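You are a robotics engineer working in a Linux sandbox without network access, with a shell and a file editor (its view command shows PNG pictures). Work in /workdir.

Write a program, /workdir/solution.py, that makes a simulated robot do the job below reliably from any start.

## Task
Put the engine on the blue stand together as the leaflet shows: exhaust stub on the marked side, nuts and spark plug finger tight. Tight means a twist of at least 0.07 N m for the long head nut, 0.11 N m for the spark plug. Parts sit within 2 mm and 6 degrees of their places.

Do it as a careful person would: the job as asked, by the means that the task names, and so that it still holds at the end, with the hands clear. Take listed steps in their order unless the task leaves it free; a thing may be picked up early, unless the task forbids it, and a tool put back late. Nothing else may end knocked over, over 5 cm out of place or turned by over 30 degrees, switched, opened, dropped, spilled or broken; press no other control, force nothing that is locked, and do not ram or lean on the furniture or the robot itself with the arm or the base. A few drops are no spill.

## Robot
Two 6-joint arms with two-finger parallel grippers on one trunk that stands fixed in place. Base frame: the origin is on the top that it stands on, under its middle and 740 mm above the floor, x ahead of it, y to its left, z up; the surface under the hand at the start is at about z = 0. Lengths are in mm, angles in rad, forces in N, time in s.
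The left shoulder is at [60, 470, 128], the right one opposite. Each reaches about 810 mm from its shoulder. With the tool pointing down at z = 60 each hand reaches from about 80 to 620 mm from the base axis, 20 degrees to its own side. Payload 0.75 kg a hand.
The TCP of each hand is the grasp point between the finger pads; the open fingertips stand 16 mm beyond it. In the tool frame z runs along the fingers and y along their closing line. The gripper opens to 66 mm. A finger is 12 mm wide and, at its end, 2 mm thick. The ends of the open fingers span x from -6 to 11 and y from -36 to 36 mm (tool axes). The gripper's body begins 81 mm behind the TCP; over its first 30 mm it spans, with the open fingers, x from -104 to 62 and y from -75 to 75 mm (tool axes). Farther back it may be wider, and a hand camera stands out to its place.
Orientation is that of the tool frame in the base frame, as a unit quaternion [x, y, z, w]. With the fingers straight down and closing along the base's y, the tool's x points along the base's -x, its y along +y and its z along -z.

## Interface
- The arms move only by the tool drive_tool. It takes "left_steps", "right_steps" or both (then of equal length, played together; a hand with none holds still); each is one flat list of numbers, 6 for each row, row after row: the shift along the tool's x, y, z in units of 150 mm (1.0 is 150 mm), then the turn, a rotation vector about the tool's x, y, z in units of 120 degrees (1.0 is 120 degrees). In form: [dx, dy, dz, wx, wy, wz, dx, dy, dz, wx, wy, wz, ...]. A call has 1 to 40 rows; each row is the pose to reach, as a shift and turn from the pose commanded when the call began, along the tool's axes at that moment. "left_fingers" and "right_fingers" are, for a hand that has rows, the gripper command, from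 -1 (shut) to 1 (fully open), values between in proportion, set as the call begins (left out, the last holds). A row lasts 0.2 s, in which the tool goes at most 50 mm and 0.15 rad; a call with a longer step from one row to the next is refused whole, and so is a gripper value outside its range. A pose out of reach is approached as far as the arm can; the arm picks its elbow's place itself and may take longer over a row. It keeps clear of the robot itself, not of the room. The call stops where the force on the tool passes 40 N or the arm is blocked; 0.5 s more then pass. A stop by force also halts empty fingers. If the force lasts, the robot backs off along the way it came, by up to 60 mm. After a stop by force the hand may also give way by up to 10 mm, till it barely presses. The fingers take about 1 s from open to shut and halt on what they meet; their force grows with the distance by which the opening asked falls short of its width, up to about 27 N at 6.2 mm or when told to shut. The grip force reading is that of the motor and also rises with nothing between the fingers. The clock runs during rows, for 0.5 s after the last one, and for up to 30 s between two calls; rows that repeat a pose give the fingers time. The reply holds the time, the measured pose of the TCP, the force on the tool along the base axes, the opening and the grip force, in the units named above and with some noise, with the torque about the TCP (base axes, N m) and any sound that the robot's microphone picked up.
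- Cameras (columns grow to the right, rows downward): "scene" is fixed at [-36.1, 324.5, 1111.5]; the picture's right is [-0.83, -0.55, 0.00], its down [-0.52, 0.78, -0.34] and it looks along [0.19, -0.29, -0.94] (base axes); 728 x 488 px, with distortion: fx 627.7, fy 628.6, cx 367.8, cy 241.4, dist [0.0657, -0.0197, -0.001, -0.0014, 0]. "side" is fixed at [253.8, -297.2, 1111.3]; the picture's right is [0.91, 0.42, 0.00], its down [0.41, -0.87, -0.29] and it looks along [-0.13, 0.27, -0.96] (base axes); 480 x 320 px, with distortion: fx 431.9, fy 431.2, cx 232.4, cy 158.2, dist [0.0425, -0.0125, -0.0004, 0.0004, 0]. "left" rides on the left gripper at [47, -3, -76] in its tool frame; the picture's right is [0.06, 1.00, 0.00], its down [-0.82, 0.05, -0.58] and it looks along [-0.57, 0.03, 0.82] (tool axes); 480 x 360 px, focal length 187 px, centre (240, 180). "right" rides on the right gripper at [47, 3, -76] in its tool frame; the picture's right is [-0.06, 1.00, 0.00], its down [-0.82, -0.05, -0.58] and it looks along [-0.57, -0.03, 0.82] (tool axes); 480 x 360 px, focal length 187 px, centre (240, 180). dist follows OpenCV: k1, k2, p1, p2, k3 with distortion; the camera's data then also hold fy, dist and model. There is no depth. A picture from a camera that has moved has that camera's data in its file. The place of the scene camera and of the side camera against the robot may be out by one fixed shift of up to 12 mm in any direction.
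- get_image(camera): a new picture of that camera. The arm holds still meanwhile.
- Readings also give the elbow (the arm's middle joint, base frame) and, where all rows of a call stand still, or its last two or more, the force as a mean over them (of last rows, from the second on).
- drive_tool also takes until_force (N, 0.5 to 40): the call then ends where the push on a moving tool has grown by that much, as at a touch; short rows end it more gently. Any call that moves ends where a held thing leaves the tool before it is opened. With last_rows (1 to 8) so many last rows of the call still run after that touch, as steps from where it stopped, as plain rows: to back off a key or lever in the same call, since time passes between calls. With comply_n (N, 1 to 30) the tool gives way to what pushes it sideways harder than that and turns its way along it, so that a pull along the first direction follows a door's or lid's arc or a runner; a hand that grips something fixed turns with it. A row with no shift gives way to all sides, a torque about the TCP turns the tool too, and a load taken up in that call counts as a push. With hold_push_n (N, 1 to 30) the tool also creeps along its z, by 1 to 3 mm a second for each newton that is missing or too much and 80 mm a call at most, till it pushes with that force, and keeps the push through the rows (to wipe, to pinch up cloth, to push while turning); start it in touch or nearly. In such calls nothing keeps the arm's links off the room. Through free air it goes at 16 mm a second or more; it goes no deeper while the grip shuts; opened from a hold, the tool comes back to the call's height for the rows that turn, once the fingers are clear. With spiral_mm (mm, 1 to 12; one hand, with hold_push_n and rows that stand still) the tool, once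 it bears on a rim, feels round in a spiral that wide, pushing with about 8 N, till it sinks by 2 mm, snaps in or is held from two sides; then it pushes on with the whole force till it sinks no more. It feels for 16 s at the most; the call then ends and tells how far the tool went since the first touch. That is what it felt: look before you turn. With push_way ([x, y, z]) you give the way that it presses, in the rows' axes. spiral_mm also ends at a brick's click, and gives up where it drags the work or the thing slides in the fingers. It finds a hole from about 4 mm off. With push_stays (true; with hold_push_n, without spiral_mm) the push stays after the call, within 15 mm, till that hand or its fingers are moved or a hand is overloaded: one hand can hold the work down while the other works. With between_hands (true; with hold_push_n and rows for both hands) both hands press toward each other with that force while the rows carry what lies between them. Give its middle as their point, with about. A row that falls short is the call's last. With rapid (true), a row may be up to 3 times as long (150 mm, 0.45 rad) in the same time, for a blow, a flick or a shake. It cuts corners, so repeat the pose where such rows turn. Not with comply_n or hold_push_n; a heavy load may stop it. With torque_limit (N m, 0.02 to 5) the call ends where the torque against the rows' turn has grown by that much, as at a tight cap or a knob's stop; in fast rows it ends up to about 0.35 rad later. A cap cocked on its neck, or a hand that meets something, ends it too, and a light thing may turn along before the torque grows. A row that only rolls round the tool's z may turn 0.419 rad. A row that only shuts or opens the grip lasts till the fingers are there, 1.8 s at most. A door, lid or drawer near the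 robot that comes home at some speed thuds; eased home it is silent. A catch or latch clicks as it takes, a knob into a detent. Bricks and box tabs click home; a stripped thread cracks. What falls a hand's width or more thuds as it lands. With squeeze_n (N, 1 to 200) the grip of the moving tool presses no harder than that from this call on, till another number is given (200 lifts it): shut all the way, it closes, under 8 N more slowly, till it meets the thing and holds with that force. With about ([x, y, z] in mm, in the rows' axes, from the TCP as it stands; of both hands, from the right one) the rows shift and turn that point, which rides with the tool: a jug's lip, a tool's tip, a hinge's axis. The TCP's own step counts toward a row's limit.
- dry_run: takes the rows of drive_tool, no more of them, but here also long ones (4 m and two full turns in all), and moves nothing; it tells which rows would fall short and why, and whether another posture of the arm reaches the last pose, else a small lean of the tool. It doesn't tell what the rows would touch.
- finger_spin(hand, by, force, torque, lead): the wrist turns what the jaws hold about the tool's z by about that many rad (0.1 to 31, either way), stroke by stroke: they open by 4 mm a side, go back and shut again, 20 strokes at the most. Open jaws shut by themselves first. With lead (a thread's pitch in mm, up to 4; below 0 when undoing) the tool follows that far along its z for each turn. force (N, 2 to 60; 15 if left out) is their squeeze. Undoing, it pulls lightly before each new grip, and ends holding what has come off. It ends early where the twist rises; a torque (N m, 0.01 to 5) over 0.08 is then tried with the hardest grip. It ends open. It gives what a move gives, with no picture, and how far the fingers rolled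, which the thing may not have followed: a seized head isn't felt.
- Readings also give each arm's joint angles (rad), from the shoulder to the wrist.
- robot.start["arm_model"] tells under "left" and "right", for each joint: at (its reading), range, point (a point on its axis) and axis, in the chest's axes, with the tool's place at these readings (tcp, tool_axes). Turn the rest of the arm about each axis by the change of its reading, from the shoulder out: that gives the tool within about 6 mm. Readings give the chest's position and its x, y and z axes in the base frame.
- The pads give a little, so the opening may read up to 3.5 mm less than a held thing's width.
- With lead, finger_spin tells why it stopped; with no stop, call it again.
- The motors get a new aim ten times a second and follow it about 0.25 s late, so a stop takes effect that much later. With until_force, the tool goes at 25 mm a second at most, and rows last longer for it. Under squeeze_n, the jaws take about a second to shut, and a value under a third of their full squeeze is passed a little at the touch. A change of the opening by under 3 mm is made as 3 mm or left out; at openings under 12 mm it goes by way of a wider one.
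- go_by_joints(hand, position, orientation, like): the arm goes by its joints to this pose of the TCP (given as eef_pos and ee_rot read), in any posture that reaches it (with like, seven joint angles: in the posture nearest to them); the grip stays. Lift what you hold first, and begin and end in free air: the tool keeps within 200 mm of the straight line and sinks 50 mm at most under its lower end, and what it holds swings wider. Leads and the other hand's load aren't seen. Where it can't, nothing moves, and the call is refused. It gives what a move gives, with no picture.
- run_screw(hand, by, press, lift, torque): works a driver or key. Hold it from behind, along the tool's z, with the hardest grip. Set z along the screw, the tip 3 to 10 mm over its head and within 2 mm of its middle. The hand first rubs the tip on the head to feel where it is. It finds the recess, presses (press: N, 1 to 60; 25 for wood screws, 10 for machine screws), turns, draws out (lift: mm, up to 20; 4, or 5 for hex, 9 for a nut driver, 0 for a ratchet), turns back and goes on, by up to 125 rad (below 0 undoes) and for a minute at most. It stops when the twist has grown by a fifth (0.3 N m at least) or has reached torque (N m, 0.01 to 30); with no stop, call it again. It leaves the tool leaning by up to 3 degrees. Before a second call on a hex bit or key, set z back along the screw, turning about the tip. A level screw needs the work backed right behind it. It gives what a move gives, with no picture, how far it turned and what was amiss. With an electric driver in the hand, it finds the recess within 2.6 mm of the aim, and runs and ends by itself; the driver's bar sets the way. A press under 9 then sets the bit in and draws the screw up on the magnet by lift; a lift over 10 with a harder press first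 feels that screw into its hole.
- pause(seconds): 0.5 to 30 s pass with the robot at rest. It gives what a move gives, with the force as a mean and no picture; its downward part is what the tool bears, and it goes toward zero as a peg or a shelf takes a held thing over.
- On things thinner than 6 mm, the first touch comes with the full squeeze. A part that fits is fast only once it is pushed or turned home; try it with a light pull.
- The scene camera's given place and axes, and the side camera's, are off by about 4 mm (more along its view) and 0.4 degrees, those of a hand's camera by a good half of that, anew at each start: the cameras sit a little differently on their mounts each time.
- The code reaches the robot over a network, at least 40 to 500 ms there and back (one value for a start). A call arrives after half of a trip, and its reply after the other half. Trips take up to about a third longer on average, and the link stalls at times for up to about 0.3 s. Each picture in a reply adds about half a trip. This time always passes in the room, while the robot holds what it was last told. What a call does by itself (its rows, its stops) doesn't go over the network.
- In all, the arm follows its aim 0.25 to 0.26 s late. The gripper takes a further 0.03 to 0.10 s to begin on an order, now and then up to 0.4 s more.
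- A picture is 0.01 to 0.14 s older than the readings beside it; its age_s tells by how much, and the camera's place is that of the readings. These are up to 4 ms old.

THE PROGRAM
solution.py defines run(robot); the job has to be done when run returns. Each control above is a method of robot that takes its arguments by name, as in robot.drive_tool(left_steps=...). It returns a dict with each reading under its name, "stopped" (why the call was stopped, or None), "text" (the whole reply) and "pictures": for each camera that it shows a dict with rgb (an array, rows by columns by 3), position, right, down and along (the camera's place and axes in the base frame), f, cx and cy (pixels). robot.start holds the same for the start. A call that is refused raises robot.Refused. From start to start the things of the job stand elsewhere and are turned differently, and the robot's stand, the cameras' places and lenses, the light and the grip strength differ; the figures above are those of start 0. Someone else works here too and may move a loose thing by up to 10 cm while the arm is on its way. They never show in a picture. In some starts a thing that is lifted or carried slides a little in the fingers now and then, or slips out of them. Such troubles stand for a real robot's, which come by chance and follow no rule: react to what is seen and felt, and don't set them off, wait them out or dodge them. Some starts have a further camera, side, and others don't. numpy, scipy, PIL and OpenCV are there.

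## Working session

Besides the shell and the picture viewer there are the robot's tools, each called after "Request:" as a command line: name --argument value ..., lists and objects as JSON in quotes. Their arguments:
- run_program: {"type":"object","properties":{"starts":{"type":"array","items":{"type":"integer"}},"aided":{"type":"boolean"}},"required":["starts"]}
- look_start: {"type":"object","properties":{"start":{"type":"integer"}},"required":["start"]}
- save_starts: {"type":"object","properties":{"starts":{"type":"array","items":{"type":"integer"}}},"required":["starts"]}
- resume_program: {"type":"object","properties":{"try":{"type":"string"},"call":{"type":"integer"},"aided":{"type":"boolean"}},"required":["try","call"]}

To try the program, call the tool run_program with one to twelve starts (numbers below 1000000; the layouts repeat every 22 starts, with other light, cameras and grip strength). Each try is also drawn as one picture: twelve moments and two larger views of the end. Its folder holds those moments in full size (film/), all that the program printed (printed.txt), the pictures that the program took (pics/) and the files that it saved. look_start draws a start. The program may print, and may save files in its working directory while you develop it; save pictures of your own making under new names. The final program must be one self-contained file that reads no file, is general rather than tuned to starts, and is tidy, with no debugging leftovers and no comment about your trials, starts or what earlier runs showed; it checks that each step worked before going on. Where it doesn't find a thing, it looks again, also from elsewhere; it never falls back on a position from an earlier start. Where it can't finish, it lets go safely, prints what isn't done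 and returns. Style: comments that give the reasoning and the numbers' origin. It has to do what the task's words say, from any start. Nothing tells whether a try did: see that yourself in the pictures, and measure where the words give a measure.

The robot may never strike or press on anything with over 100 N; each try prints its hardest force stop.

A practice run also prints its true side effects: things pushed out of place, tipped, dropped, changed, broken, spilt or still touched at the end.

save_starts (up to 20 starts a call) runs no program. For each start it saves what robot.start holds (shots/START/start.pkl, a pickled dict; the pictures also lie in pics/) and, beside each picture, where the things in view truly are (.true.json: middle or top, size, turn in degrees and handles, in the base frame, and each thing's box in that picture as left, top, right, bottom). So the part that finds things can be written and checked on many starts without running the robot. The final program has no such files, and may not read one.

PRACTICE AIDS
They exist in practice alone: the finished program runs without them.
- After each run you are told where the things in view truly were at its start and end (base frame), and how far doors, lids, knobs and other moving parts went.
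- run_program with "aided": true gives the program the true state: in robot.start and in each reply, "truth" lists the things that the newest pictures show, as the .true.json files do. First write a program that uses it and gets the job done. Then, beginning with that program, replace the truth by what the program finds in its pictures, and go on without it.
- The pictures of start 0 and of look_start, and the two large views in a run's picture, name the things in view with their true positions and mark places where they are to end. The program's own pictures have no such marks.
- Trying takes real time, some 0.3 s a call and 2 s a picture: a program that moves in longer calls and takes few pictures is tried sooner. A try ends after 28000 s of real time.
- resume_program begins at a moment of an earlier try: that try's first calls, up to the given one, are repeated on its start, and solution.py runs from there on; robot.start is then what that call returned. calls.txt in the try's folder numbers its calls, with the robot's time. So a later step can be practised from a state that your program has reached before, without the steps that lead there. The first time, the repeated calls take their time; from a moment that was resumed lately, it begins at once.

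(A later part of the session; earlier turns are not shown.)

View /workdir/v/g0.png

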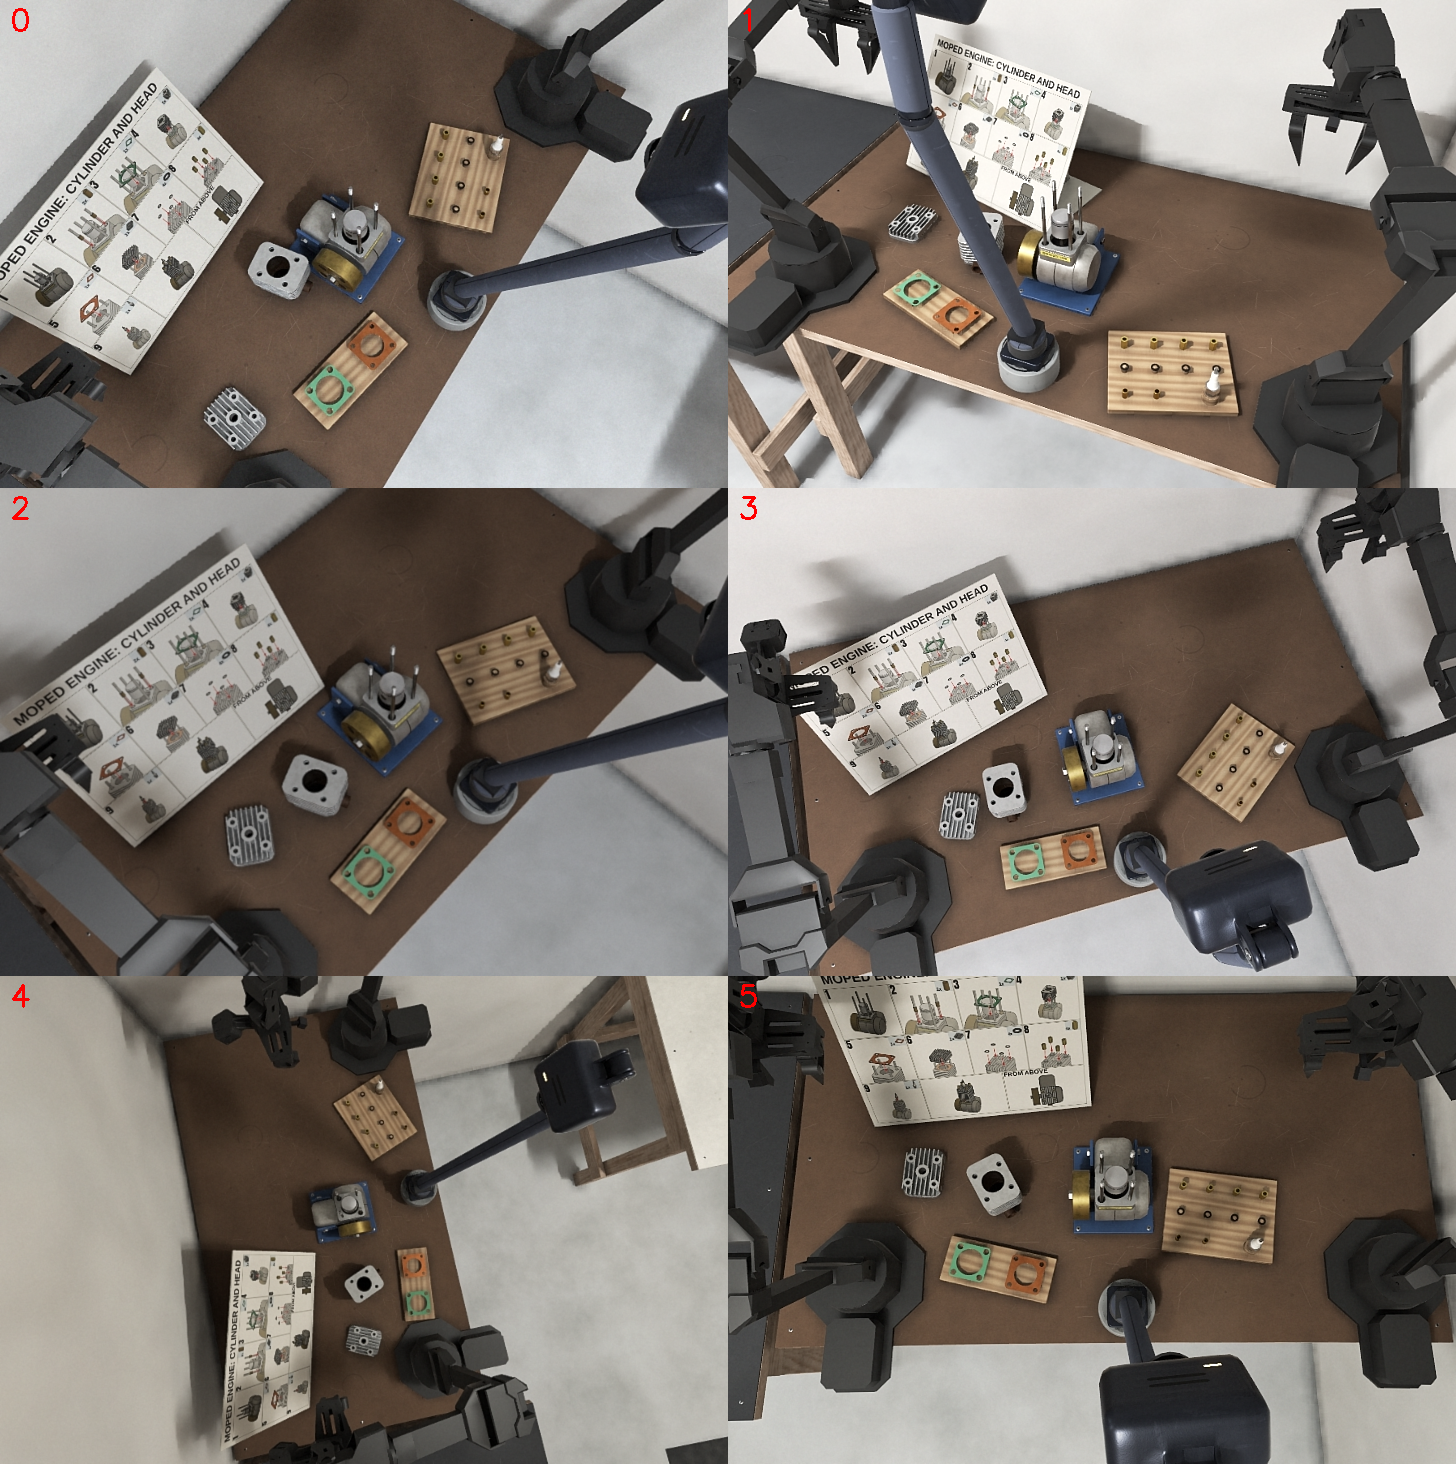

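View /workdir/v/g1.png

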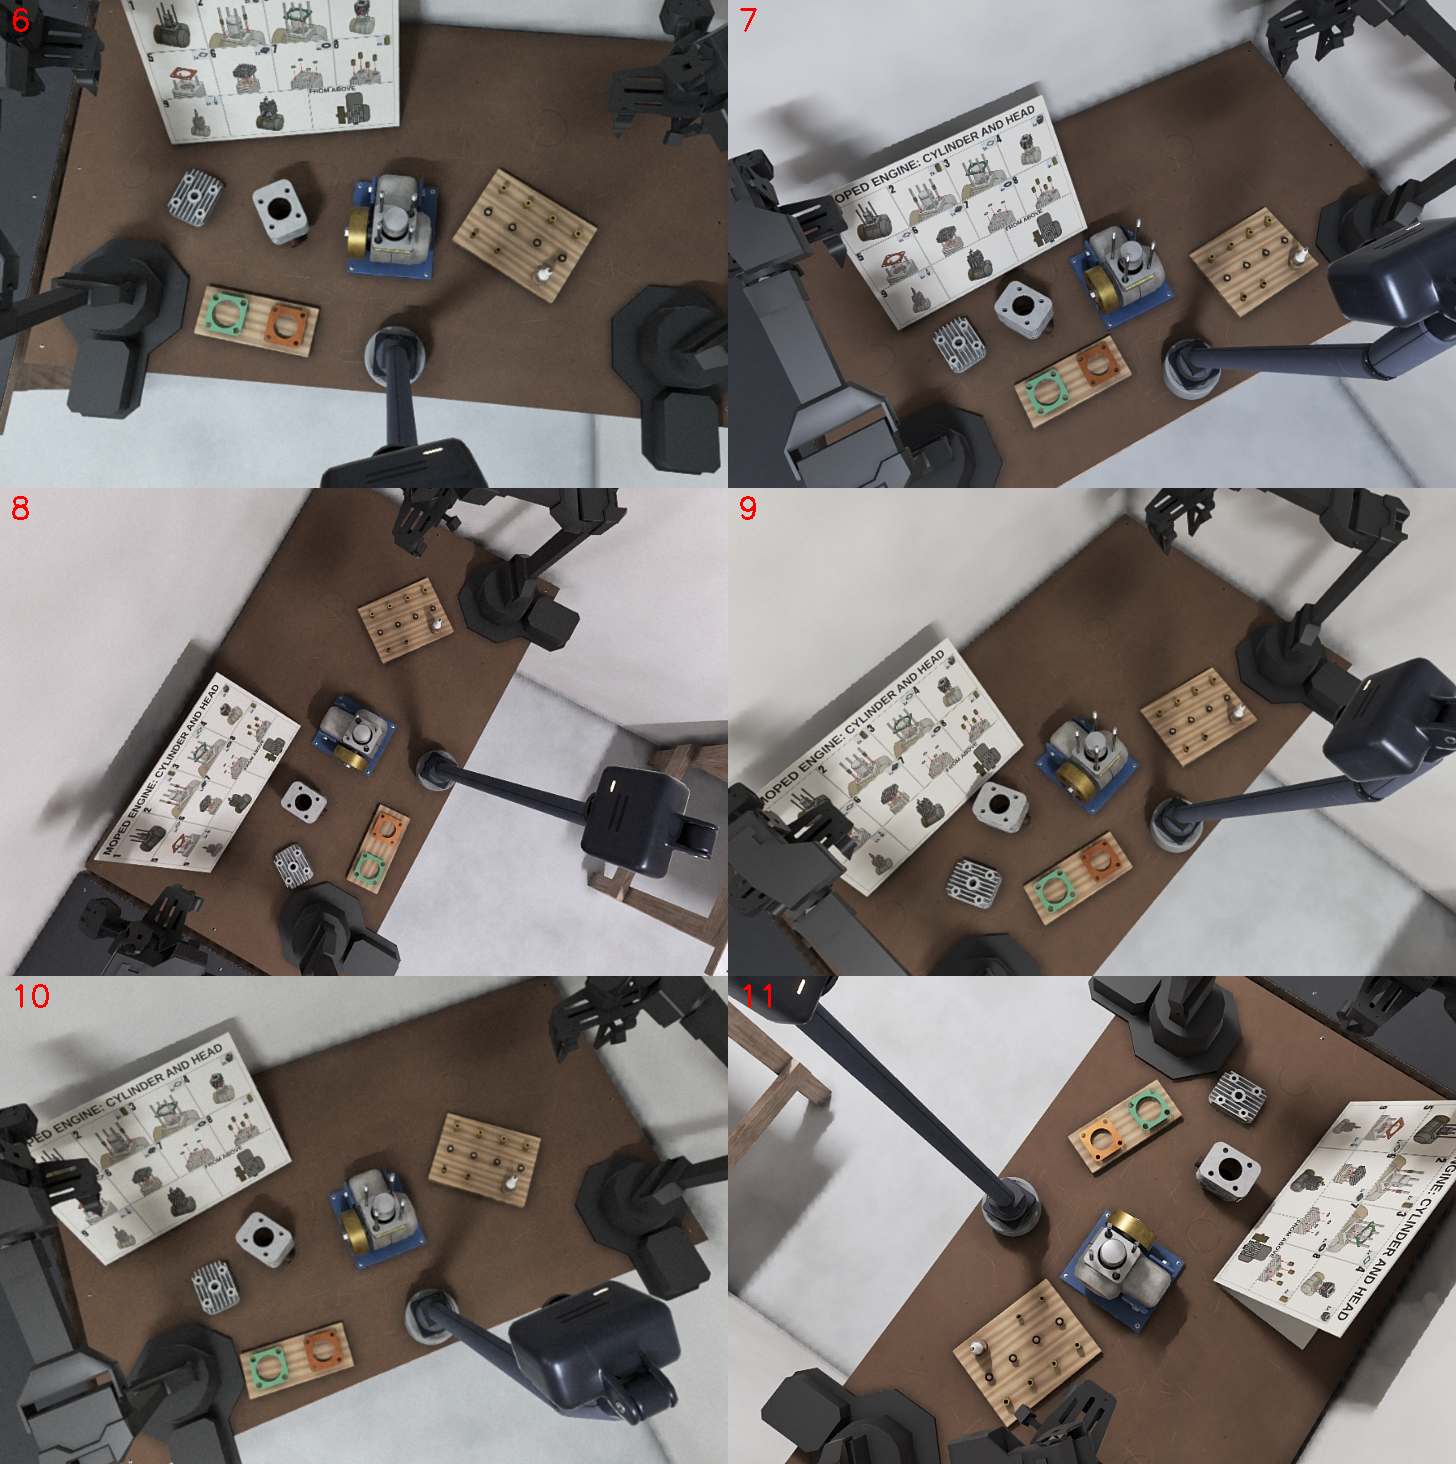

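View /workdir/v/g2.png

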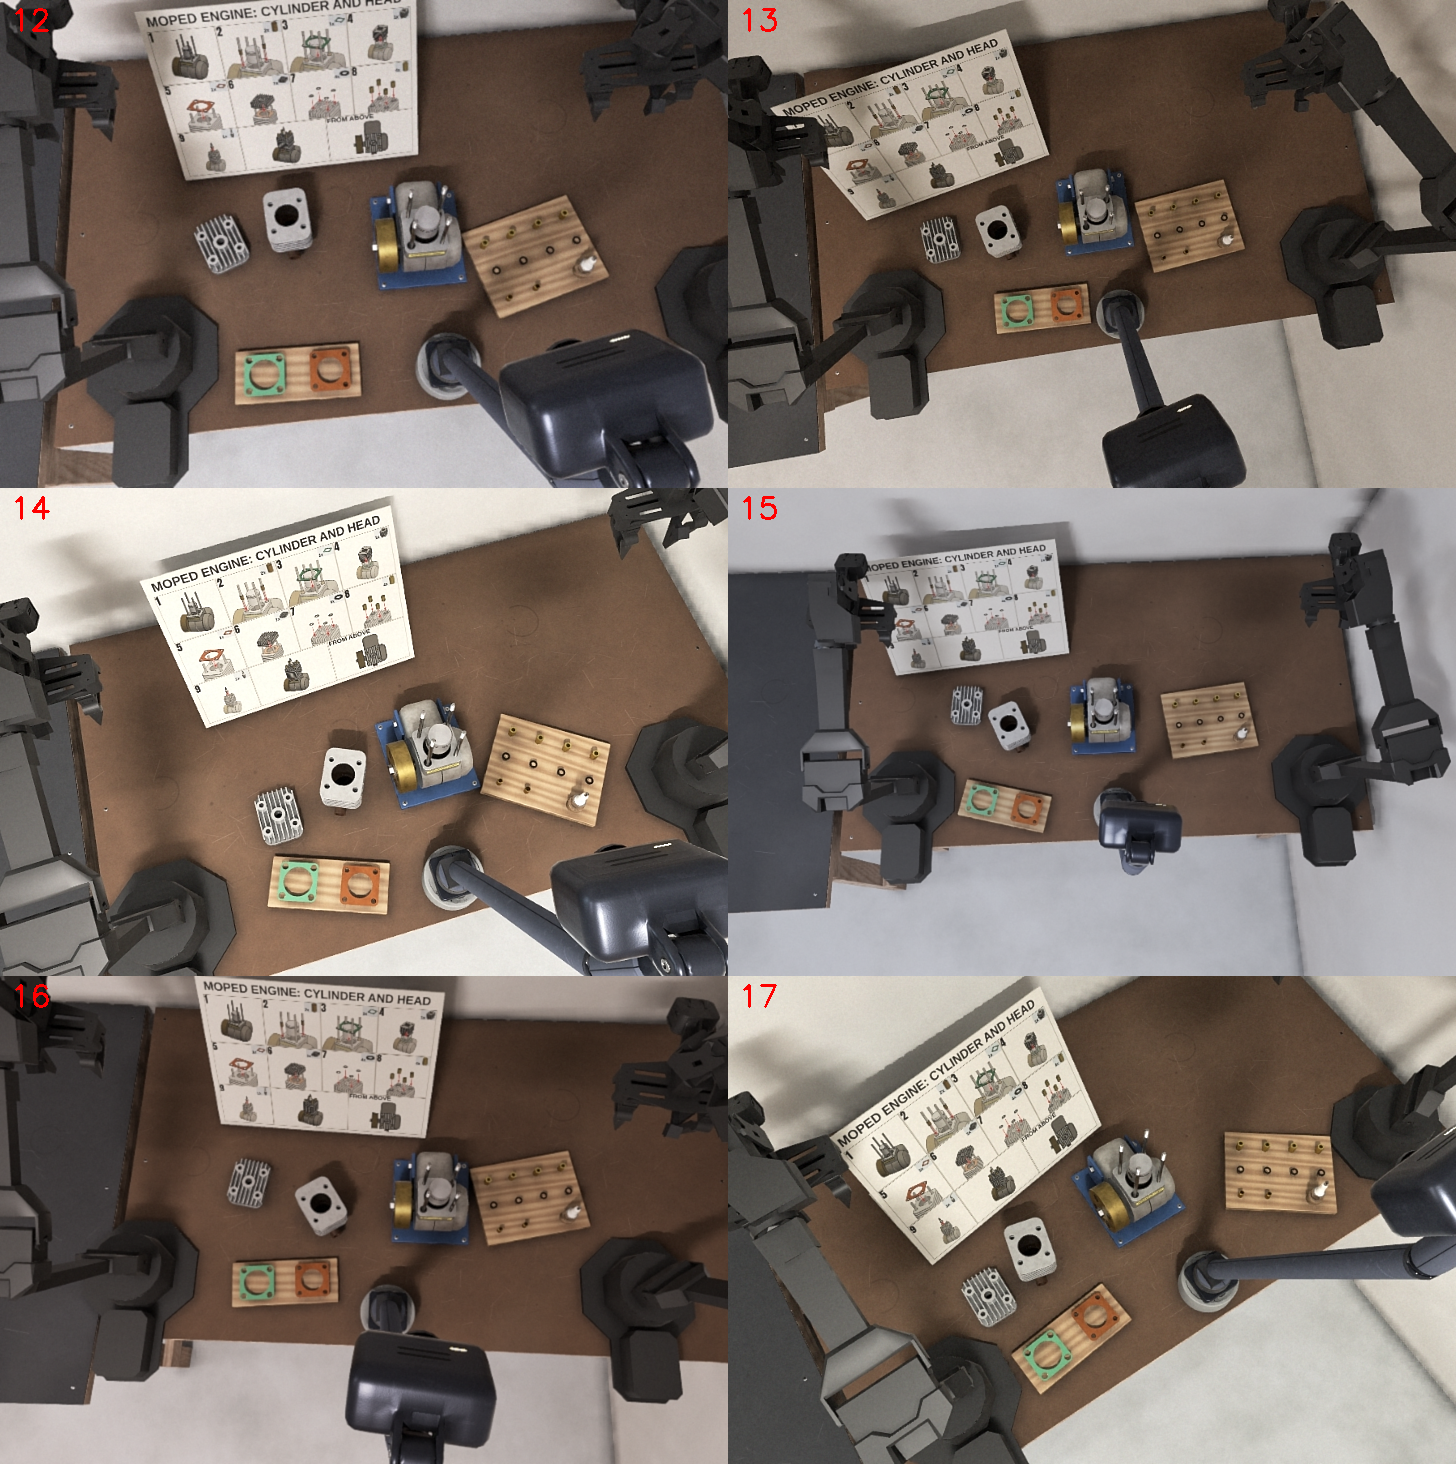

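View /workdir/v/g3.png

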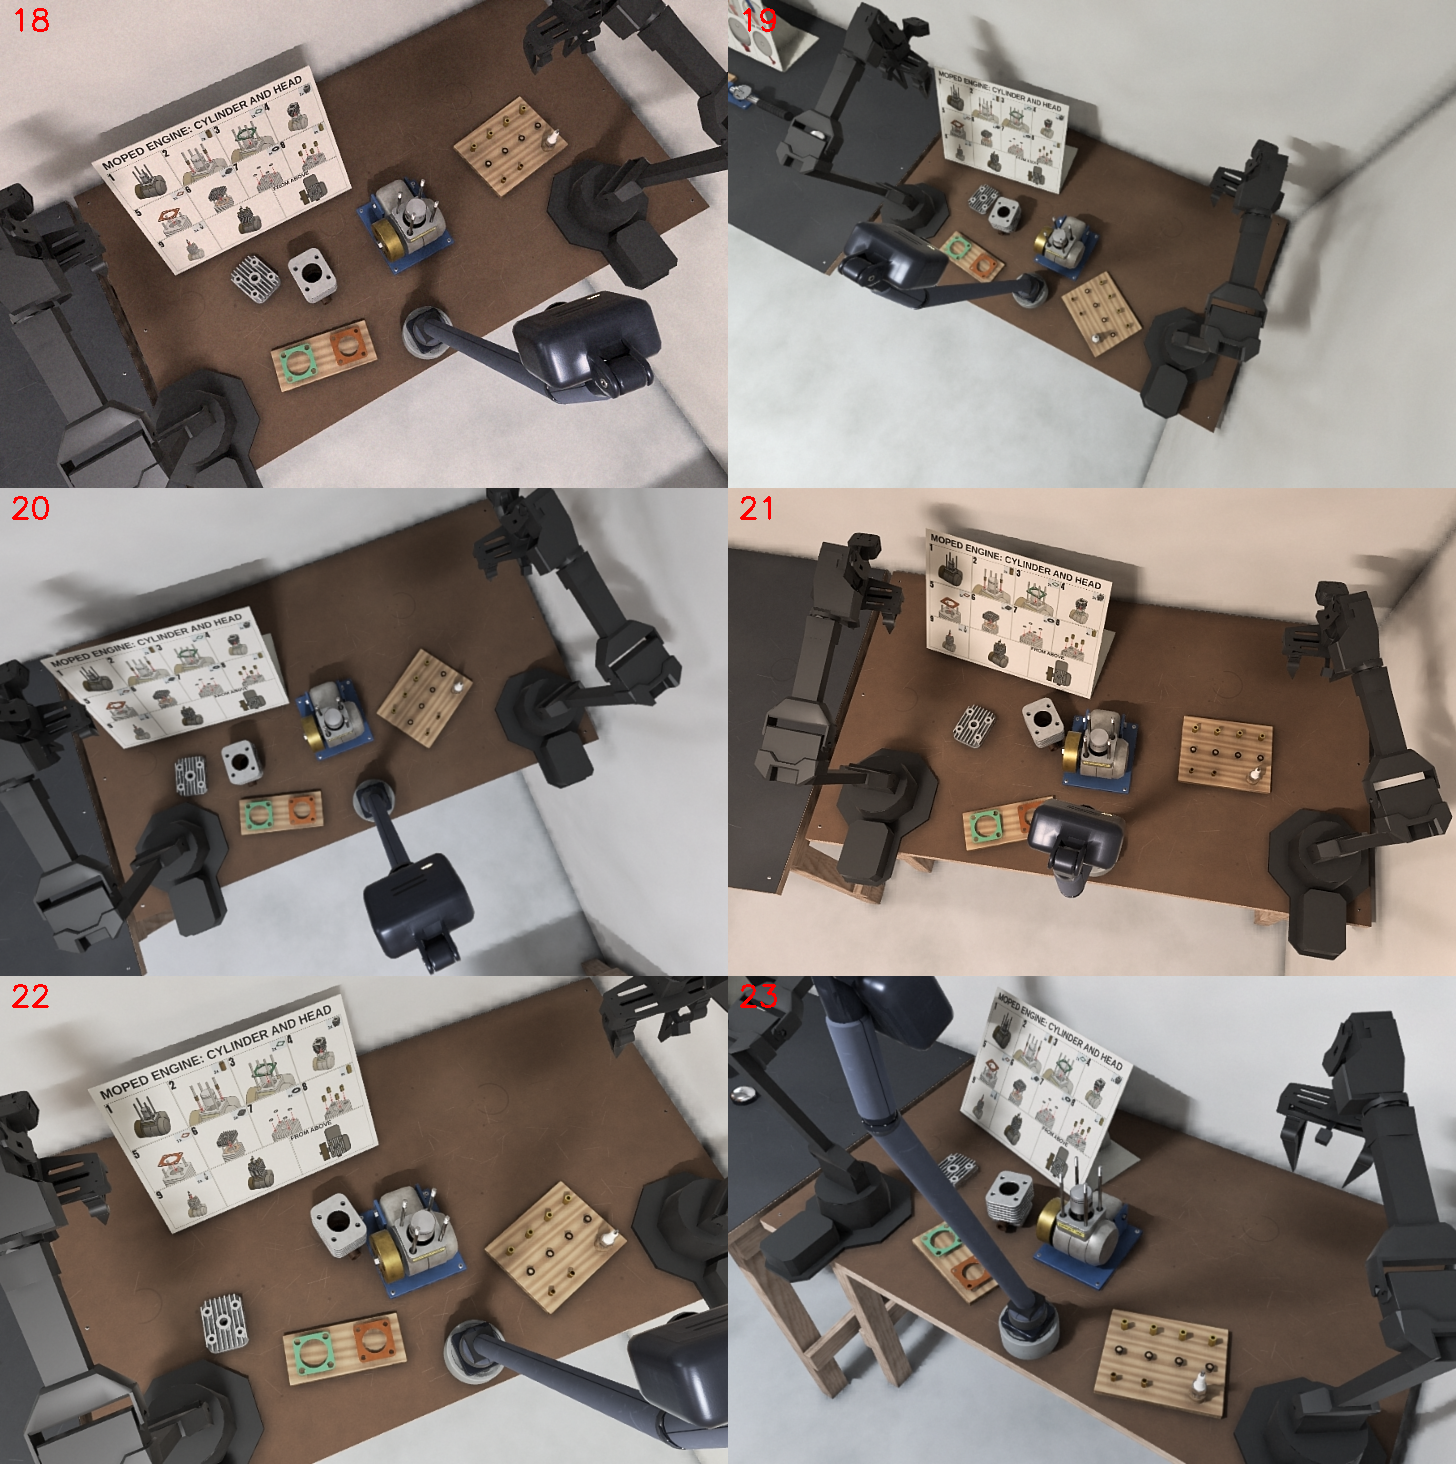

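```bash
cd /workdir; python3 -c "
import json,glob,pickle
for i in range(24):
    T={}
    for f in glob.glob(f'shots/{i}/pics/*.true.json'):
        for t in json.load(open(f))['things']:
            T[(t['name'],tuple(t['centre']))]=t
    s=pickle.load(open(f'shots/{i}/start.pkl','rb'))
    out=[]
    for n in ['cylinder','cylinder head','base gasket','head gasket','spark plug','engine leaflet']:
        for k,t in T.items():
            if k[0]==n: out.append('%s %4d %4d %2d %4d'%(n[:1]+n[-4:-2],*t['centre'],t['yaw']))
    print(i,' | '.join(out), set(k[0] for k in T)-{'cylinder','cylinder head','base gasket','head gasket','spark plug','engine leaflet','dowel sleeve','head washer','long head nut'}, s['left_eef_pos'],s['right_eef_pos'])
"
```

```text
0 cnd  280  133 39  -79 | che  206  376 11  -98 | bsk   99  252 22 -100 | hsk   80  149 22 -100 | spl   89 -296 52  -70 | efl  512  214 133  -86 set() [299.8, 469.3, 323.6] [289.6, -438.2, 322.3]
1 cnd  208  195 39  -75 | che  242  375 11  -90 | bsk   76  259 22 -107 | hsk   45  160 22 -107 | spl   40 -296 52  -71 | efl  462  282 133 -105 set() [300.1, 469.4, 324.2] [294.8, -369.5, 322.2]
2 cnd  194  194 39  -65 | che  226  323 11 -124 | bsk   44  230 22  -85 | hsk   52  127 22  -85 | spl   54 -243 52 -114 | efl  439  254 133  -91 set() [300.3, 470.8, 351.1] [250.2, -336.0, 356.8]
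3 cnd  189  221 39  -91 | che  180  323 11 -109 | bsk   53  213 22  -93 | hsk   47  109 22  -93 | spl  135 -336 52  -53 | efl  424  320 133  -73 set() [299.9, 469.2, 323.9] [364.8, -458.8, 321.3]
4 cnd  201  227 39  -68 | che  240  383 11 -115 | bsk   69  314 22  -96 | hsk   59  211 22  -96 | spl   47 -307 52  -68 | efl  467  301 133 -103 {'engine parts board', 'gasket rest'} [300.5, 470.0, 323.8] [267.0, -322.8, 321.8]
5 cnd  216  233 39  -62 | che  258  378 11  -94 | bsk   85  282 22 -103 | hsk   62  181 22 -103 | spl  110 -232 52  -98 | efl  470  279 133  -84 set() [300.2, 469.3, 323.9] [308.8, -282.7, 321.2]
6 cnd  221  212 39  -60 | che  250  377 11 -110 | bsk   47  291 22  -97 | hsk   35  188 22  -97 | spl  159 -240 52 -119 {'engine parts board'} [300.2, 469.1, 323.8] [302.7, -288.9, 321.3]
7 cnd  229  220 39  -58 | che  244  354 11  -82 | bsk   85  249 22  -89 | hsk   86  145 22  -89 | spl   84 -299 52  -84 | efl  437  243 133  -86 set() [300.5, 469.5, 355.9] [292.6, -335.6, 361.9]
8 cnd  241  224 39  -93 | che  196  375 11 -122 | bsk   30  290 22  -86 | hsk   38  186 22  -86 | spl  174 -322 52 -126 | efl  457  274 133  -92 {'engine parts board'} [299.9, 469.0, 324.2] [263.6, -326.4, 374.0]
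9 cnd  270  212 39  -68 | che  217  349 11  -67 | bsk   91  254 22 -105 | hsk   64  154 22 -105 | spl   53 -276 52 -105 | efl  451  291 133  -89 set() [299.8, 469.4, 324.2] [320.4, -338.1, 321.1]
10 cnd  246  240 39  -56 | che  209  365 11  -87 | bsk   26  317 22  -95 | hsk   17  213 22  -95 | spl  182 -251 52 -129 | efl  466  364 133  -79 set() [299.9, 469.7, 324.2] [282.3, -346.8, 322.1]
11 cnd  276  260 39  -88 | che  221  404 11  -88 | bsk   99  290 22 -112 | hsk   61  194 22 -112 | spl   97 -230 52 -107 | efl  478  299 133  -94 {'engine parts board'} [300.0, 469.6, 324.3] [281.8, -214.4, 320.6]
12 cnd  256  237 39  -85 | che  246  357 11  -68 | bsk   15  292 22  -92 | hsk   12  188 22  -92 | spl  140 -248 52  -74 {'engine parts board'} [300.3, 469.6, 324.1] [269.7, -229.7, 321.1]
13 cnd  200  222 39  -76 | che  214  356 11  -83 | bsk   38  212 22  -92 | hsk   34  108 22  -92 | spl  119 -245 52  -84 | efl  420  327 133  -78 {'engine parts board'} [300.2, 469.4, 324.3] [301.5, -290.1, 321.5]
14 cnd  204  133 39 -114 | che  188  256 11  -89 | bsk   67  250 22 -110 | hsk   31  152 22 -110 | spl   61 -248 52 -124 {'engine parts board'} [300.3, 471.2, 324.4] [350.9, -384.1, 321.0]
15 cnd  195  232 39  -67 | che  269  340 11  -94 | bsk   38  302 22 -104 | hsk   12  201 22 -104 | spl  163 -297 52  -83 | efl  471  314 133  -84 {'engine parts board'} [300.3, 470.0, 324.0] [309.7, -418.2, 321.6]
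16 cnd  188  129 39  -57 | che  247  282 11  -99 | bsk   48  248 22  -85 | hsk   57  144 22  -85 | spl  200 -345 52  -77 {'engine parts board'} [300.5, 469.3, 354.4] [244.2, -340.5, 359.6]
17 cnd  202  238 39 -102 | che  185  339 11  -89 | bsk   41  304 22  -83 | hsk   53  200 22  -83 | spl   26 -263 52 -125 | efl  427  209 133  -79 set() [300.4, 471.4, 336.0] [289.1, -303.3, 342.5]
18 cnd  204  148 39  -88 | che  274  255 11  -70 | bsk   74  254 22 -101 | hsk   55  151 22 -101 | spl  229 -453 52  -81 {'engine parts board'} [300.2, 469.2, 324.0] [281.0, -386.8, 322.4]
19 cnd  165  184 39  -82 | che  201  296 11  -95 | bsk   17  272 22  -98 | hsk    2  169 22  -98 | spl  -39 -240 52 -123 | efl  399  309 133  -82 set() [300.2, 469.4, 324.0] [351.1, -407.0, 321.5]
20 cnd  190  260 39  -92 | che  217  395 11 -104 | bsk   67  271 22 -105 | hsk   40  171 22 -105 | spl  182 -294 52  -55 | efl  420  313 133  -95 {'engine parts board'} [299.9, 471.1, 323.6] [320.4, -396.8, 321.8]
21 cnd  256  152 39  -56 | che  245  317 11 -107 | bsk   18  238 22  -70 | hsk   53  141 22  -70 | spl  213 -321 52  -89 {'engine parts board'} [300.1, 469.2, 324.2] [324.3, -355.8, 321.6]
22 cnd  280  133 39  -79 | che  206  376 11  -98 | bsk   99  252 22 -100 | hsk   80  149 22 -100 | spl   89 -296 52  -70 {'engine parts board'} [300.5, 469.1, 353.1] [271.9, -318.4, 359.4]
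23 cnd  208  195 39  -75 | che  242  375 11  -90 | bsk   76  259 22 -107 | hsk   45  160 22 -107 | spl   40 -296 52  -71 | efl  462  282 133 -105 set() [300.7, 469.3, 344.2] [256.0, -331.8, 349.4]
```

```bash
cd /workdir; python3 -c "
import json,glob
for i in (4,6):
  for f in glob.glob(f'shots/{i}/pics/*.true.json'):
    for t in json.load(open(f))['things']:
        if t['name'] in('engine parts board','gasket rest'): print(i,f,t)
"
mkdir -p dev
cat > dev/base0.py <<'EOF'
import math, pickle
import numpy as np
import cv2
from scipy.spatial.transform import Rotation as Rot

DOWN = np.array([[-1., 0, 0], [0, 1, 0], [0, 0, -1]])
def rz(a): return Rot.from_rotvec([0, 0, a]).as_matrix()
def ry(a): return Rot.from_rotvec([0, a, 0]).as_matrix()
def rx(a): return Rot.from_rotvec([a, 0, 0]).as_matrix()
LOG = []
class Arm:
    def __init__(s, robot, side):
        s.robot, s.side = robot, side
        s.r = robot.start
    def __getitem__(s, k): return s.r[s.side + '_' + k]
    @property
    def p(s): return np.array(s['eef_pos'], float)
    @property
    def R(s): return Rot.from_quat(s['ee_rot']).as_matrix()
    def drive(s, rows, fingers=None, **kw):
        kw[s.side + '_steps'] = [float(v) for r in rows for v in list(np.array(r[:3]) / 150) + list(np.array(r[3:]) / math.radians(120))]
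        if fingers is not None: kw[s.side + '_fingers'] = float(fingers)
        s.r = s.robot.drive_tool(**kw)
        if s.r['stopped']: print('  stopped:', s.r['stopped'])
        return s.r
    def move(s, p, R=None, step=35, fingers=None, hold=1, **kw):
        R = s.R if R is None else R
        d = s.R.T @ (np.array(p, float) - s.p)
        w = Rot.from_matrix(s.R.T @ R).as_rotvec()
        n = int(max(1, math.ceil(max(np.linalg.norm(d) / step, np.linalg.norm(w) / 0.13))))
        rows = [np.r_[d, w] * (i + 1) / n for i in range(n)]
        rows += [rows[-1]] * hold
        return s.drive(rows, fingers, **kw)
    def look(s, tag=''):
        s.r = s.robot.get_image(camera=s.side)
        LOG.append((tag, s.side, s.r))
        return s.r['pictures'][s.side]
    def show(s, tag=''):
        print(tag, s.side, 't=%.1f' % s.r['time_s'], s.p, np.round(np.degrees(Rot.from_matrix(s.R @ DOWN.T).as_rotvec()), 1), 'F', s['contact_force'], 'T', s['torque'], 'w', s['grip_width'], s['grasp_force'], 'q', s['joint angles'])
def dump():
    pickle.dump(LOG, open('log.pkl', 'wb'))
EOF
cat > dev/e1.py <<'EOF'
def run(robot):
    print([a for a in dir(robot) if not a.startswith('_')])
    L, Rr = Arm(robot, 'left'), Arm(robot, 'right')
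    # leaflet
    n = np.array([-0.81, 0, 0.59]); up = np.array([0.59, 0, 0.81])
    c = np.array([512, 214, 133.])
    Rt = ry(-math.radians(19)) @ DOWN
    L.move([300, 400, 330], Rt); print(L.r['text']); print(list(L.r['pictures']))
    for u in (70, -30):
        ys = (130, 40, -50, -140)
        for y in (ys if u > 0 else ys[::-1]):
            cam = c + 135 * n + up * (u + 40) + np.array([0.07 * -y, y, 0])
            tcp = cam - Rt @ np.array([47, -3, -76.])
            L.move(tcp, Rt); L.show(); print(tcp); L.look('leaf')
    print(L.r['text'])
    dump()
EOF
cat dev/base0.py dev/e1.py > solution.py
```

```text
4 shots/4/pics/000_side.true.json {'name': 'engine parts board', 'centre': [77.0, -231.0, 14.0], 'size': [204.0, 160.0, 28.0], 'yaw': -68.0, 'tilt': 0, 'foot_top_z': [0.0, 28.0], 'box': [245, 137, 300, 169]}
4 shots/4/pics/000_side.true.json {'name': 'gasket rest', 'centre': [64.0, 262.0, 11.0], 'size': [200.0, 84.0, 21.0], 'yaw': -96.0, 'tilt': 0, 'foot_top_z': [0.0, 21.0], 'box': [272, 213, 307, 269]}
4 shots/4/pics/000_scene.true.json {'name': 'engine parts board', 'centre': [77.0, -231.0, 14.0], 'size': [204.0, 160.0, 28.0], 'yaw': -68.0, 'tilt': 0, 'foot_top_z': [0.0, 28.0], 'box': [333, 98, 418, 185]}
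4 shots/4/pics/000_scene.true.json {'name': 'gasket rest', 'centre': [64.0, 262.0, 11.0], 'size': [200.0, 84.0, 21.0], 'yaw': -96.0, 'tilt': 0, 'foot_top_z': [0.0, 21.0], 'box': [397, 271, 435, 346]}
4 shots/4/pics/000_right.true.json {'name': 'engine parts board', 'centre': [77.0, -231.0, 14.0], 'size': [204.0, 160.0, 28.0], 'yaw': -68.0, 'tilt': 0, 'foot_top_z': [0.0, 28.0], 'box': [228, 0, 311, 38]}
4 shots/4/pics/000_right.true.json {'name': 'gasket rest', 'centre': [64.0, 262.0, 11.0], 'size': [200.0, 84.0, 21.0], 'yaw': -96.0, 'tilt': 0, 'foot_top_z': [0.0, 21.0]}
4 shots/4/pics/000_left.true.json {'name': 'engine parts board', 'centre': [77.0, -231.0, 14.0], 'size': [204.0, 160.0, 28.0], 'yaw': -68.0, 'tilt': 0, 'foot_top_z': [0.0, 28.0]}
4 shots/4/pics/000_left.true.json {'name': 'gasket rest', 'centre': [64.0, 262.0, 11.0], 'size': [200.0, 84.0, 21.0], 'yaw': -96.0, 'tilt': 0, 'foot_top_z': [0.0, 21.0]}
6 shots/6/pics/000_side.true.json {'name': 'engine parts board', 'centre': [236.0, -213.0, 14.0], 'size': [204.0, 160.0, 28.0], 'yaw': -119.0, 'tilt': 0, 'foot_top_z': [0.0, 28.0], 'box': [272, 161, 330, 192]}
6 shots/6/pics/000_scene.true.json {'name': 'engine parts board', 'centre': [236.0, -213.0, 14.0], 'size': [204.0, 160.0, 28.0], 'yaw': -119.0, 'tilt': 0, 'foot_top_z': [0.0, 28.0], 'box': [452, 169, 597, 303]}
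6 shots/6/pics/000_right.true.json {'name': 'engine parts board', 'centre': [236.0, -213.0, 14.0], 'size': [204.0, 160.0, 28.0], 'yaw': -119.0, 'tilt': 0, 'foot_top_z': [0.0, 28.0], 'box': [224, 0, 396, 103]}
6 shots/6/pics/000_left.true.json {'name': 'engine parts board', 'centre': [236.0, -213.0, 14.0], 'size': [204.0, 160.0, 28.0], 'yaw': -119.0, 'tilt': 0, 'foot_top_z': [0.0, 28.0]}
```

Request:
run_program --starts '[0]' --aided true

```text
start 0: the program crashed; ended at 4 s after 3 calls; force stops 0; side effects: top end leaflet is still touched; picture: runs/003_start0/film.png
truly, at the start (base frame, mm): dowel sleeve middle [44.0, -169.0, 20.0], turned -70.0 degrees; dowel sleeve middle [61.0, -216.0, 20.0], turned -70.0 degrees; base gasket middle [99.0, 252.0, 22.0], turned -100.0 degrees; cylinder middle [280.0, 133.0, 39.0], turned -79.0 degrees; head gasket middle [80.0, 149.0, 22.0], turned -100.0 degrees; cylinder head middle [206.0, 376.0, 11.0], turned -98.0 degrees; head washer middle [91.0, -152.0, 22.0], turned -70.0 degrees; head washer middle [108.0, -199.0, 22.0], turned -70.0 degrees; head washer middle [125.0, -246.0, 22.0], turned -70.0 degrees; head washer middle [141.0, -293.0, 22.0], turned -70.0 degrees; long head nut middle [138.0, -135.0, 22.0], turned -70.0 degrees; long head nut middle [155.0, -182.0, 22.0], turned -70.0 degrees; long head nut middle [172.0, -229.0, 22.0], turned -70.0 degrees; long head nut middle [188.0, -277.0, 22.0], turned -70.0 degrees; spark plug middle [89.0, -296.0, 52.0], turned -70.0 degrees; engine leaflet middle [512.0, 214.0, 133.0], turned -86.0 degrees
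truly, at the end (base frame, mm): dowel sleeve middle [44.0, -169.0, 20.0], turned -70.0 degrees; dowel sleeve middle [61.0, -216.0, 20.0], turned -70.0 degrees; base gasket middle [99.0, 252.0, 22.0], turned -100.0 degrees; cylinder middle [280.0, 133.0, 39.0], turned -79.0 degrees; head gasket middle [80.0, 149.0, 22.0], turned -100.0 degrees; cylinder head middle [206.0, 376.0, 11.0], turned -98.0 degrees; head washer middle [91.0, -152.0, 22.0], turned -70.0 degrees; head washer middle [108.0, -199.0, 22.0], turned -70.0 degrees; head washer middle [125.0, -246.0, 22.0], turned -70.0 degrees; head washer middle [141.0, -293.0, 22.0], turned -70.0 degrees; long head nut middle [138.0, -135.0, 22.0], turned -70.0 degrees; long head nut middle [155.0, -182.0, 22.0], turned -70.0 degrees; long head nut middle [172.0, -229.0, 22.0], turned -70.0 degrees; long head nut middle [188.0, -277.0, 22.0], turned -70.0 degrees; spark plug middle [89.0, -296.0, 52.0], turned -70.0 degrees; engine leaflet middle [514.0, 215.0, 133.0], turned -86.0 degrees
['Refused', 'start']
time_s: 1.4
left_eef_pos: [299.7, 399.4, 330.9]
left_ee_rot: [0.001, 0.986, 0.002, 0.165]
left_contact_force: [1.8, -0.4, 1.7]
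left_torque: [-0.01, 0.04, -0.03]
left_grip_width: 65.9
left_grasp_force: 0.0
left_joint angles: [0.387, -0.508, 0.0, 1.737, -0.127, 1.606, 0.36]
left_elbow: [-27.1, 505.2, 419.0]
right_eef_pos: [289.3, -438.7, 322.3]
right_ee_rot: [0.0, 1.0, -0.002, -0.008]
right_contact_force: [-0.4, 0.1, -0.1]
right_torque: [0.05, -0.02, 0.09]
right_grip_width: 65.9
right_grasp_force: 0.1
right_joint angles: [0.136, -0.363, 0.0, 1.621, -0.002, 1.901, 0.136]
right_elbow: [10.0, -477.1, 429.9]
left joints allow a turn about the tool's z of: [3.316, -2.618]
chest position: [0.1, 0.0, 127.9]
chest axes: [[1.0, 0.0, 0.0], [0.0, 1.0, 0.0], [0.0, 0.0, 1.0]]
[]
 left t=3.8 [527.2 346.  242.7] [  0.2 -18.5  -0.1] F [-4.3, 0.8, -1.0] T [0.09, 0.09, 0.12] w 65.9 0.1 q [0.3, 0.22, 0.0, 1.269, -0.101, 1.346, 0.304]
[527.63255279 347.         245.19229151]
Traceback (most recent call last):
  File "solution.py", line 55, in run
    L.move(tcp, Rt); L.show(); print(tcp); L.look('leaf')
    ~~~~~~^^^^^^^^^
  File "solution.py", line 28, in move
    d = s.R.T @ (np.array(p, float) - s.p)
        ^^^
  File "solution.py", line 19, in R
    def R(s): return Rot.from_quat(s['ee_rot']).as_matrix()
                                   ~^^^^^^^^^^
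  File "solution.py", line 15, in __getitem__
    def __getitem__(s, k): return s.r[s.side + '_' + k]
                                  ~~~^^^^^^^^^^^^^^^^^^
KeyError: 'left_ee_rot'
```

```bash
cd /workdir; ls -R runs/003_start0; cat runs/003_start0/calls.txt; cat runs/003_start0/pics/*left*.json | head -c 1500
```

```text
runs/003_start0:
calls.txt
film
film.png
pics
printed.txt
solution.py

runs/003_start0/film:
00_0s.png
01_0s.png
02_0s.png
03_0s.png
04_0s.png
05_0s.png
06_4s.png
07_4s.png
08_4s.png
09_4s.png
10_4s.png
11_4s.png

runs/003_start0/pics:
000_left.json
000_left.png
000_right.json
000_right.png
000_scene.json
000_scene.png
000_side.json
000_side.png
003_left.json
003_left.png
1 1.4 s drive_tool
2 3.8 s drive_tool
3 3.8 s get_image
{"position": [253.8, 466.0, 400.2], "right": [-0.0582, 0.9983, 0.0038], "down": [0.8271, 0.0461, 0.5602], "along": [0.5589, 0.0358, -0.8284], "f": 187.3, "cx": 240.0, "cy": 180.0, "age_s": 0.034}{"position": [458.4, 342.3, 299.7], "right": [-0.0548, 0.9984, -0.0142], "down": [0.5918, 0.0439, 0.805], "along": [0.8043, 0.0358, -0.5932], "f": 187.3, "cx": 240.0, "cy": 180.0, "age_s": 0.046}
```

View /workdir/runs/003_start0/film.png

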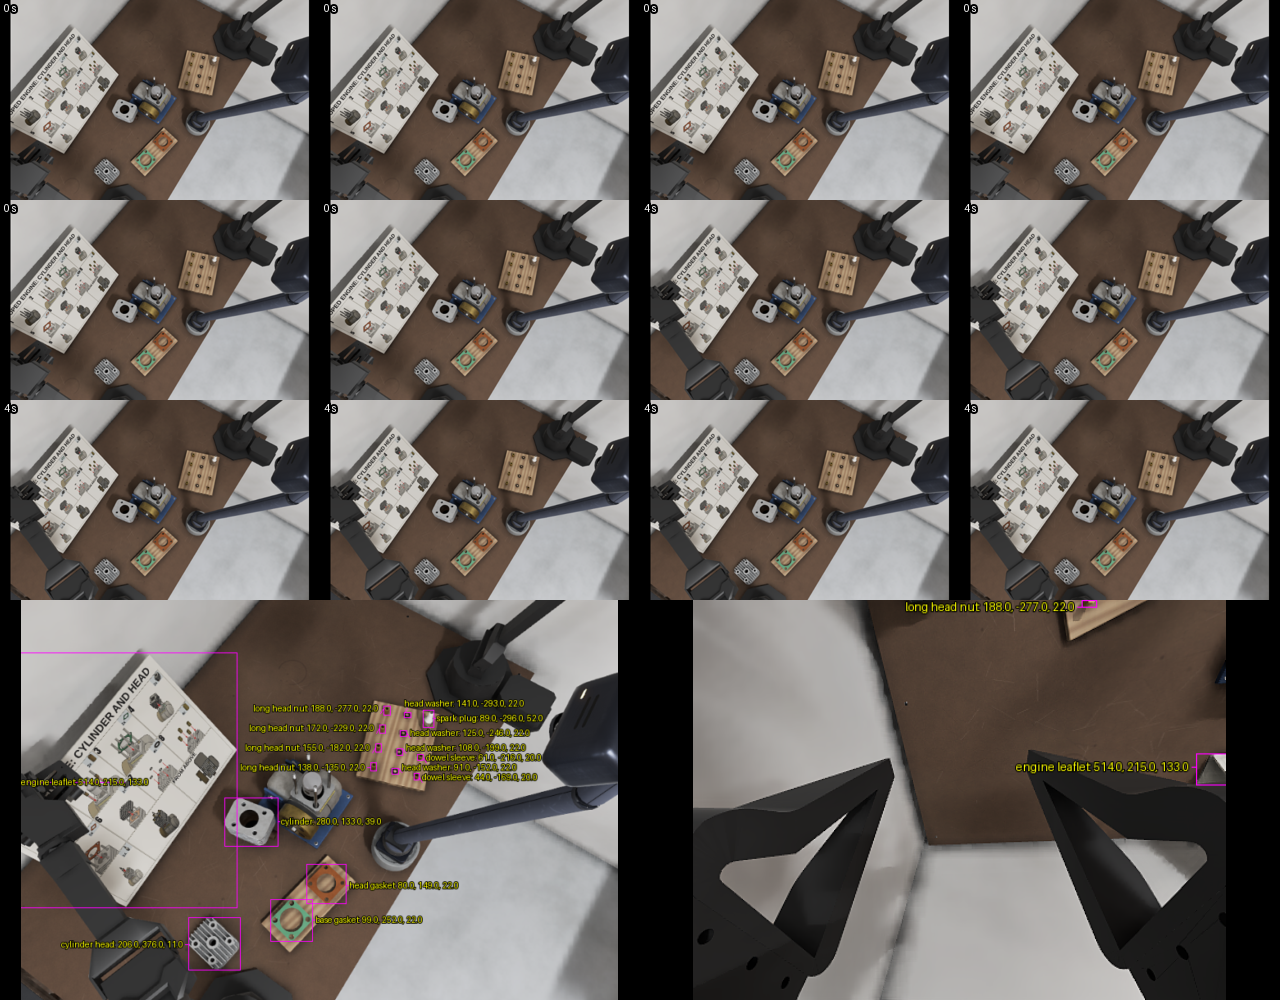

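```bash
cd /workdir; cat > dev/cam.py <<'EOF'
import numpy as np, cv2
def K(p): return np.array([[p['f'],0,p['cx']],[0,p.get('fy',p['f']),p['cy']],[0,0,1.]])
def axes(p): return np.array([p['right'],p['down'],p['along']],float).T
def ray(p,uv):
    uv=np.array(uv,float).reshape(-1,1,2)
    n=cv2.undistortPoints(uv,K(p),np.array(p.get('dist',np.zeros(5)),float)).reshape(-1,2)
    return np.c_[n,np.ones(len(n))]@axes(p).T
def onz(p,uv,z):
    d=ray(p,uv); o=np.array(p['position'],float)
    return o+d*((z-o[2])/d[:,2])[:,None]
def proj(p,X):
    X=(np.array(X,float).reshape(-1,3)-p['position'])@axes(p)
    return cv2.projectPoints(X,np.zeros(3),np.zeros(3),K(p),np.array(p.get('dist',np.zeros(5)),float))[0].reshape(-1,2)
EOF
python3 -c "
import sys; sys.path.insert(0,'dev')
from cam import *
import pickle
s=pickle.load(open('shots/0/start.pkl','rb'))
p=s['pictures']['scene']
print(onz(p,[(262,181),(133,375)],0),onz(p,[(155,63)],265), onz(p,[(352,225)],150), onz(p,[(352,225)],100))
"
python3 - <<'EOF'
import re
s=open('/workdir/dev/base0.py').read()
s=s.replace("""        s.r = s.robot.get_image(camera=s.side)
        LOG.append((tag, s.side, s.r))
        return s.r['pictures'][s.side]""","""        g = s.robot.get_image(camera=s.side)
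        LOG.append((tag, s.side, s.r, g))
        return g['pictures'][s.side]""")
open('/workdir/dev/base0.py','w').write(s)
EOF
```

```text
[[430.5187282   -6.41635606   0.        ]
 [391.96511158 413.64723047   0.        ]] [[581.442003     1.01787043 265.        ]] [[196.62105234  20.40819991 150.        ]] [[208.72303114   4.59479377 100.        ]]
```

```bash
cd /workdir; cat > dev/e1.py <<'EOF'
def run(robot):
    L, Rr = Arm(robot, 'left'), Arm(robot, 'right')
    n = np.array([-0.87, 0, 0.49]); up = np.array([0.49, 0, 0.87])
    c = np.array([486, 205, 133.])
    Rt = ry(-math.radians(48)) @ DOWN
    L.move([300, 400, 330], Rt)
    for u in (70, -30):
        ys = (130, 40, -50, -140)
        for y in (ys if u > 0 else ys[::-1]):
            cam = c + 135 * n + up * (u + 55) + np.array([0.09 * -y, y, 0])
            tcp = cam - Rt @ np.array([47, -3, -76.])
            L.move(tcp, Rt); L.show(); L.look('leaf')
    print(LOG[-1][3]['text'], LOG[-1][3].keys())
    L.move([300, 300, 330], DOWN)
    # engine
    e = np.array([200, 15, 0.])
    for yaw, d, z in ((0, 0, 290), (0, -50, 260), (-90, -30, 260), (90, -30, 260)):
        R = rz(math.radians(yaw)) @ DOWN
        Rr.move(e + rz(math.radians(yaw)) @ [d, 0, z], R); Rr.show(); Rr.look('eng')
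    Rr.move([130, -220, 260], DOWN)
    for x, y, z in ((130, -220, 130), (130, -170, 70), (60, -190, 70), (70, -290, 130)):
        Rr.move([x, y, z], DOWN); Rr.show(); Rr.look('board')
    for x, y, z in ((250, 140, 200), (200, 140, 130), (90, 150, 100), (90, 250, 100), (200, 370, 100)):
        L.move([x, y, z], DOWN); L.show(); L.look('parts')
    dump()
EOF
cat dev/base0.py dev/e1.py > solution.py
```

```text
(no output)
```

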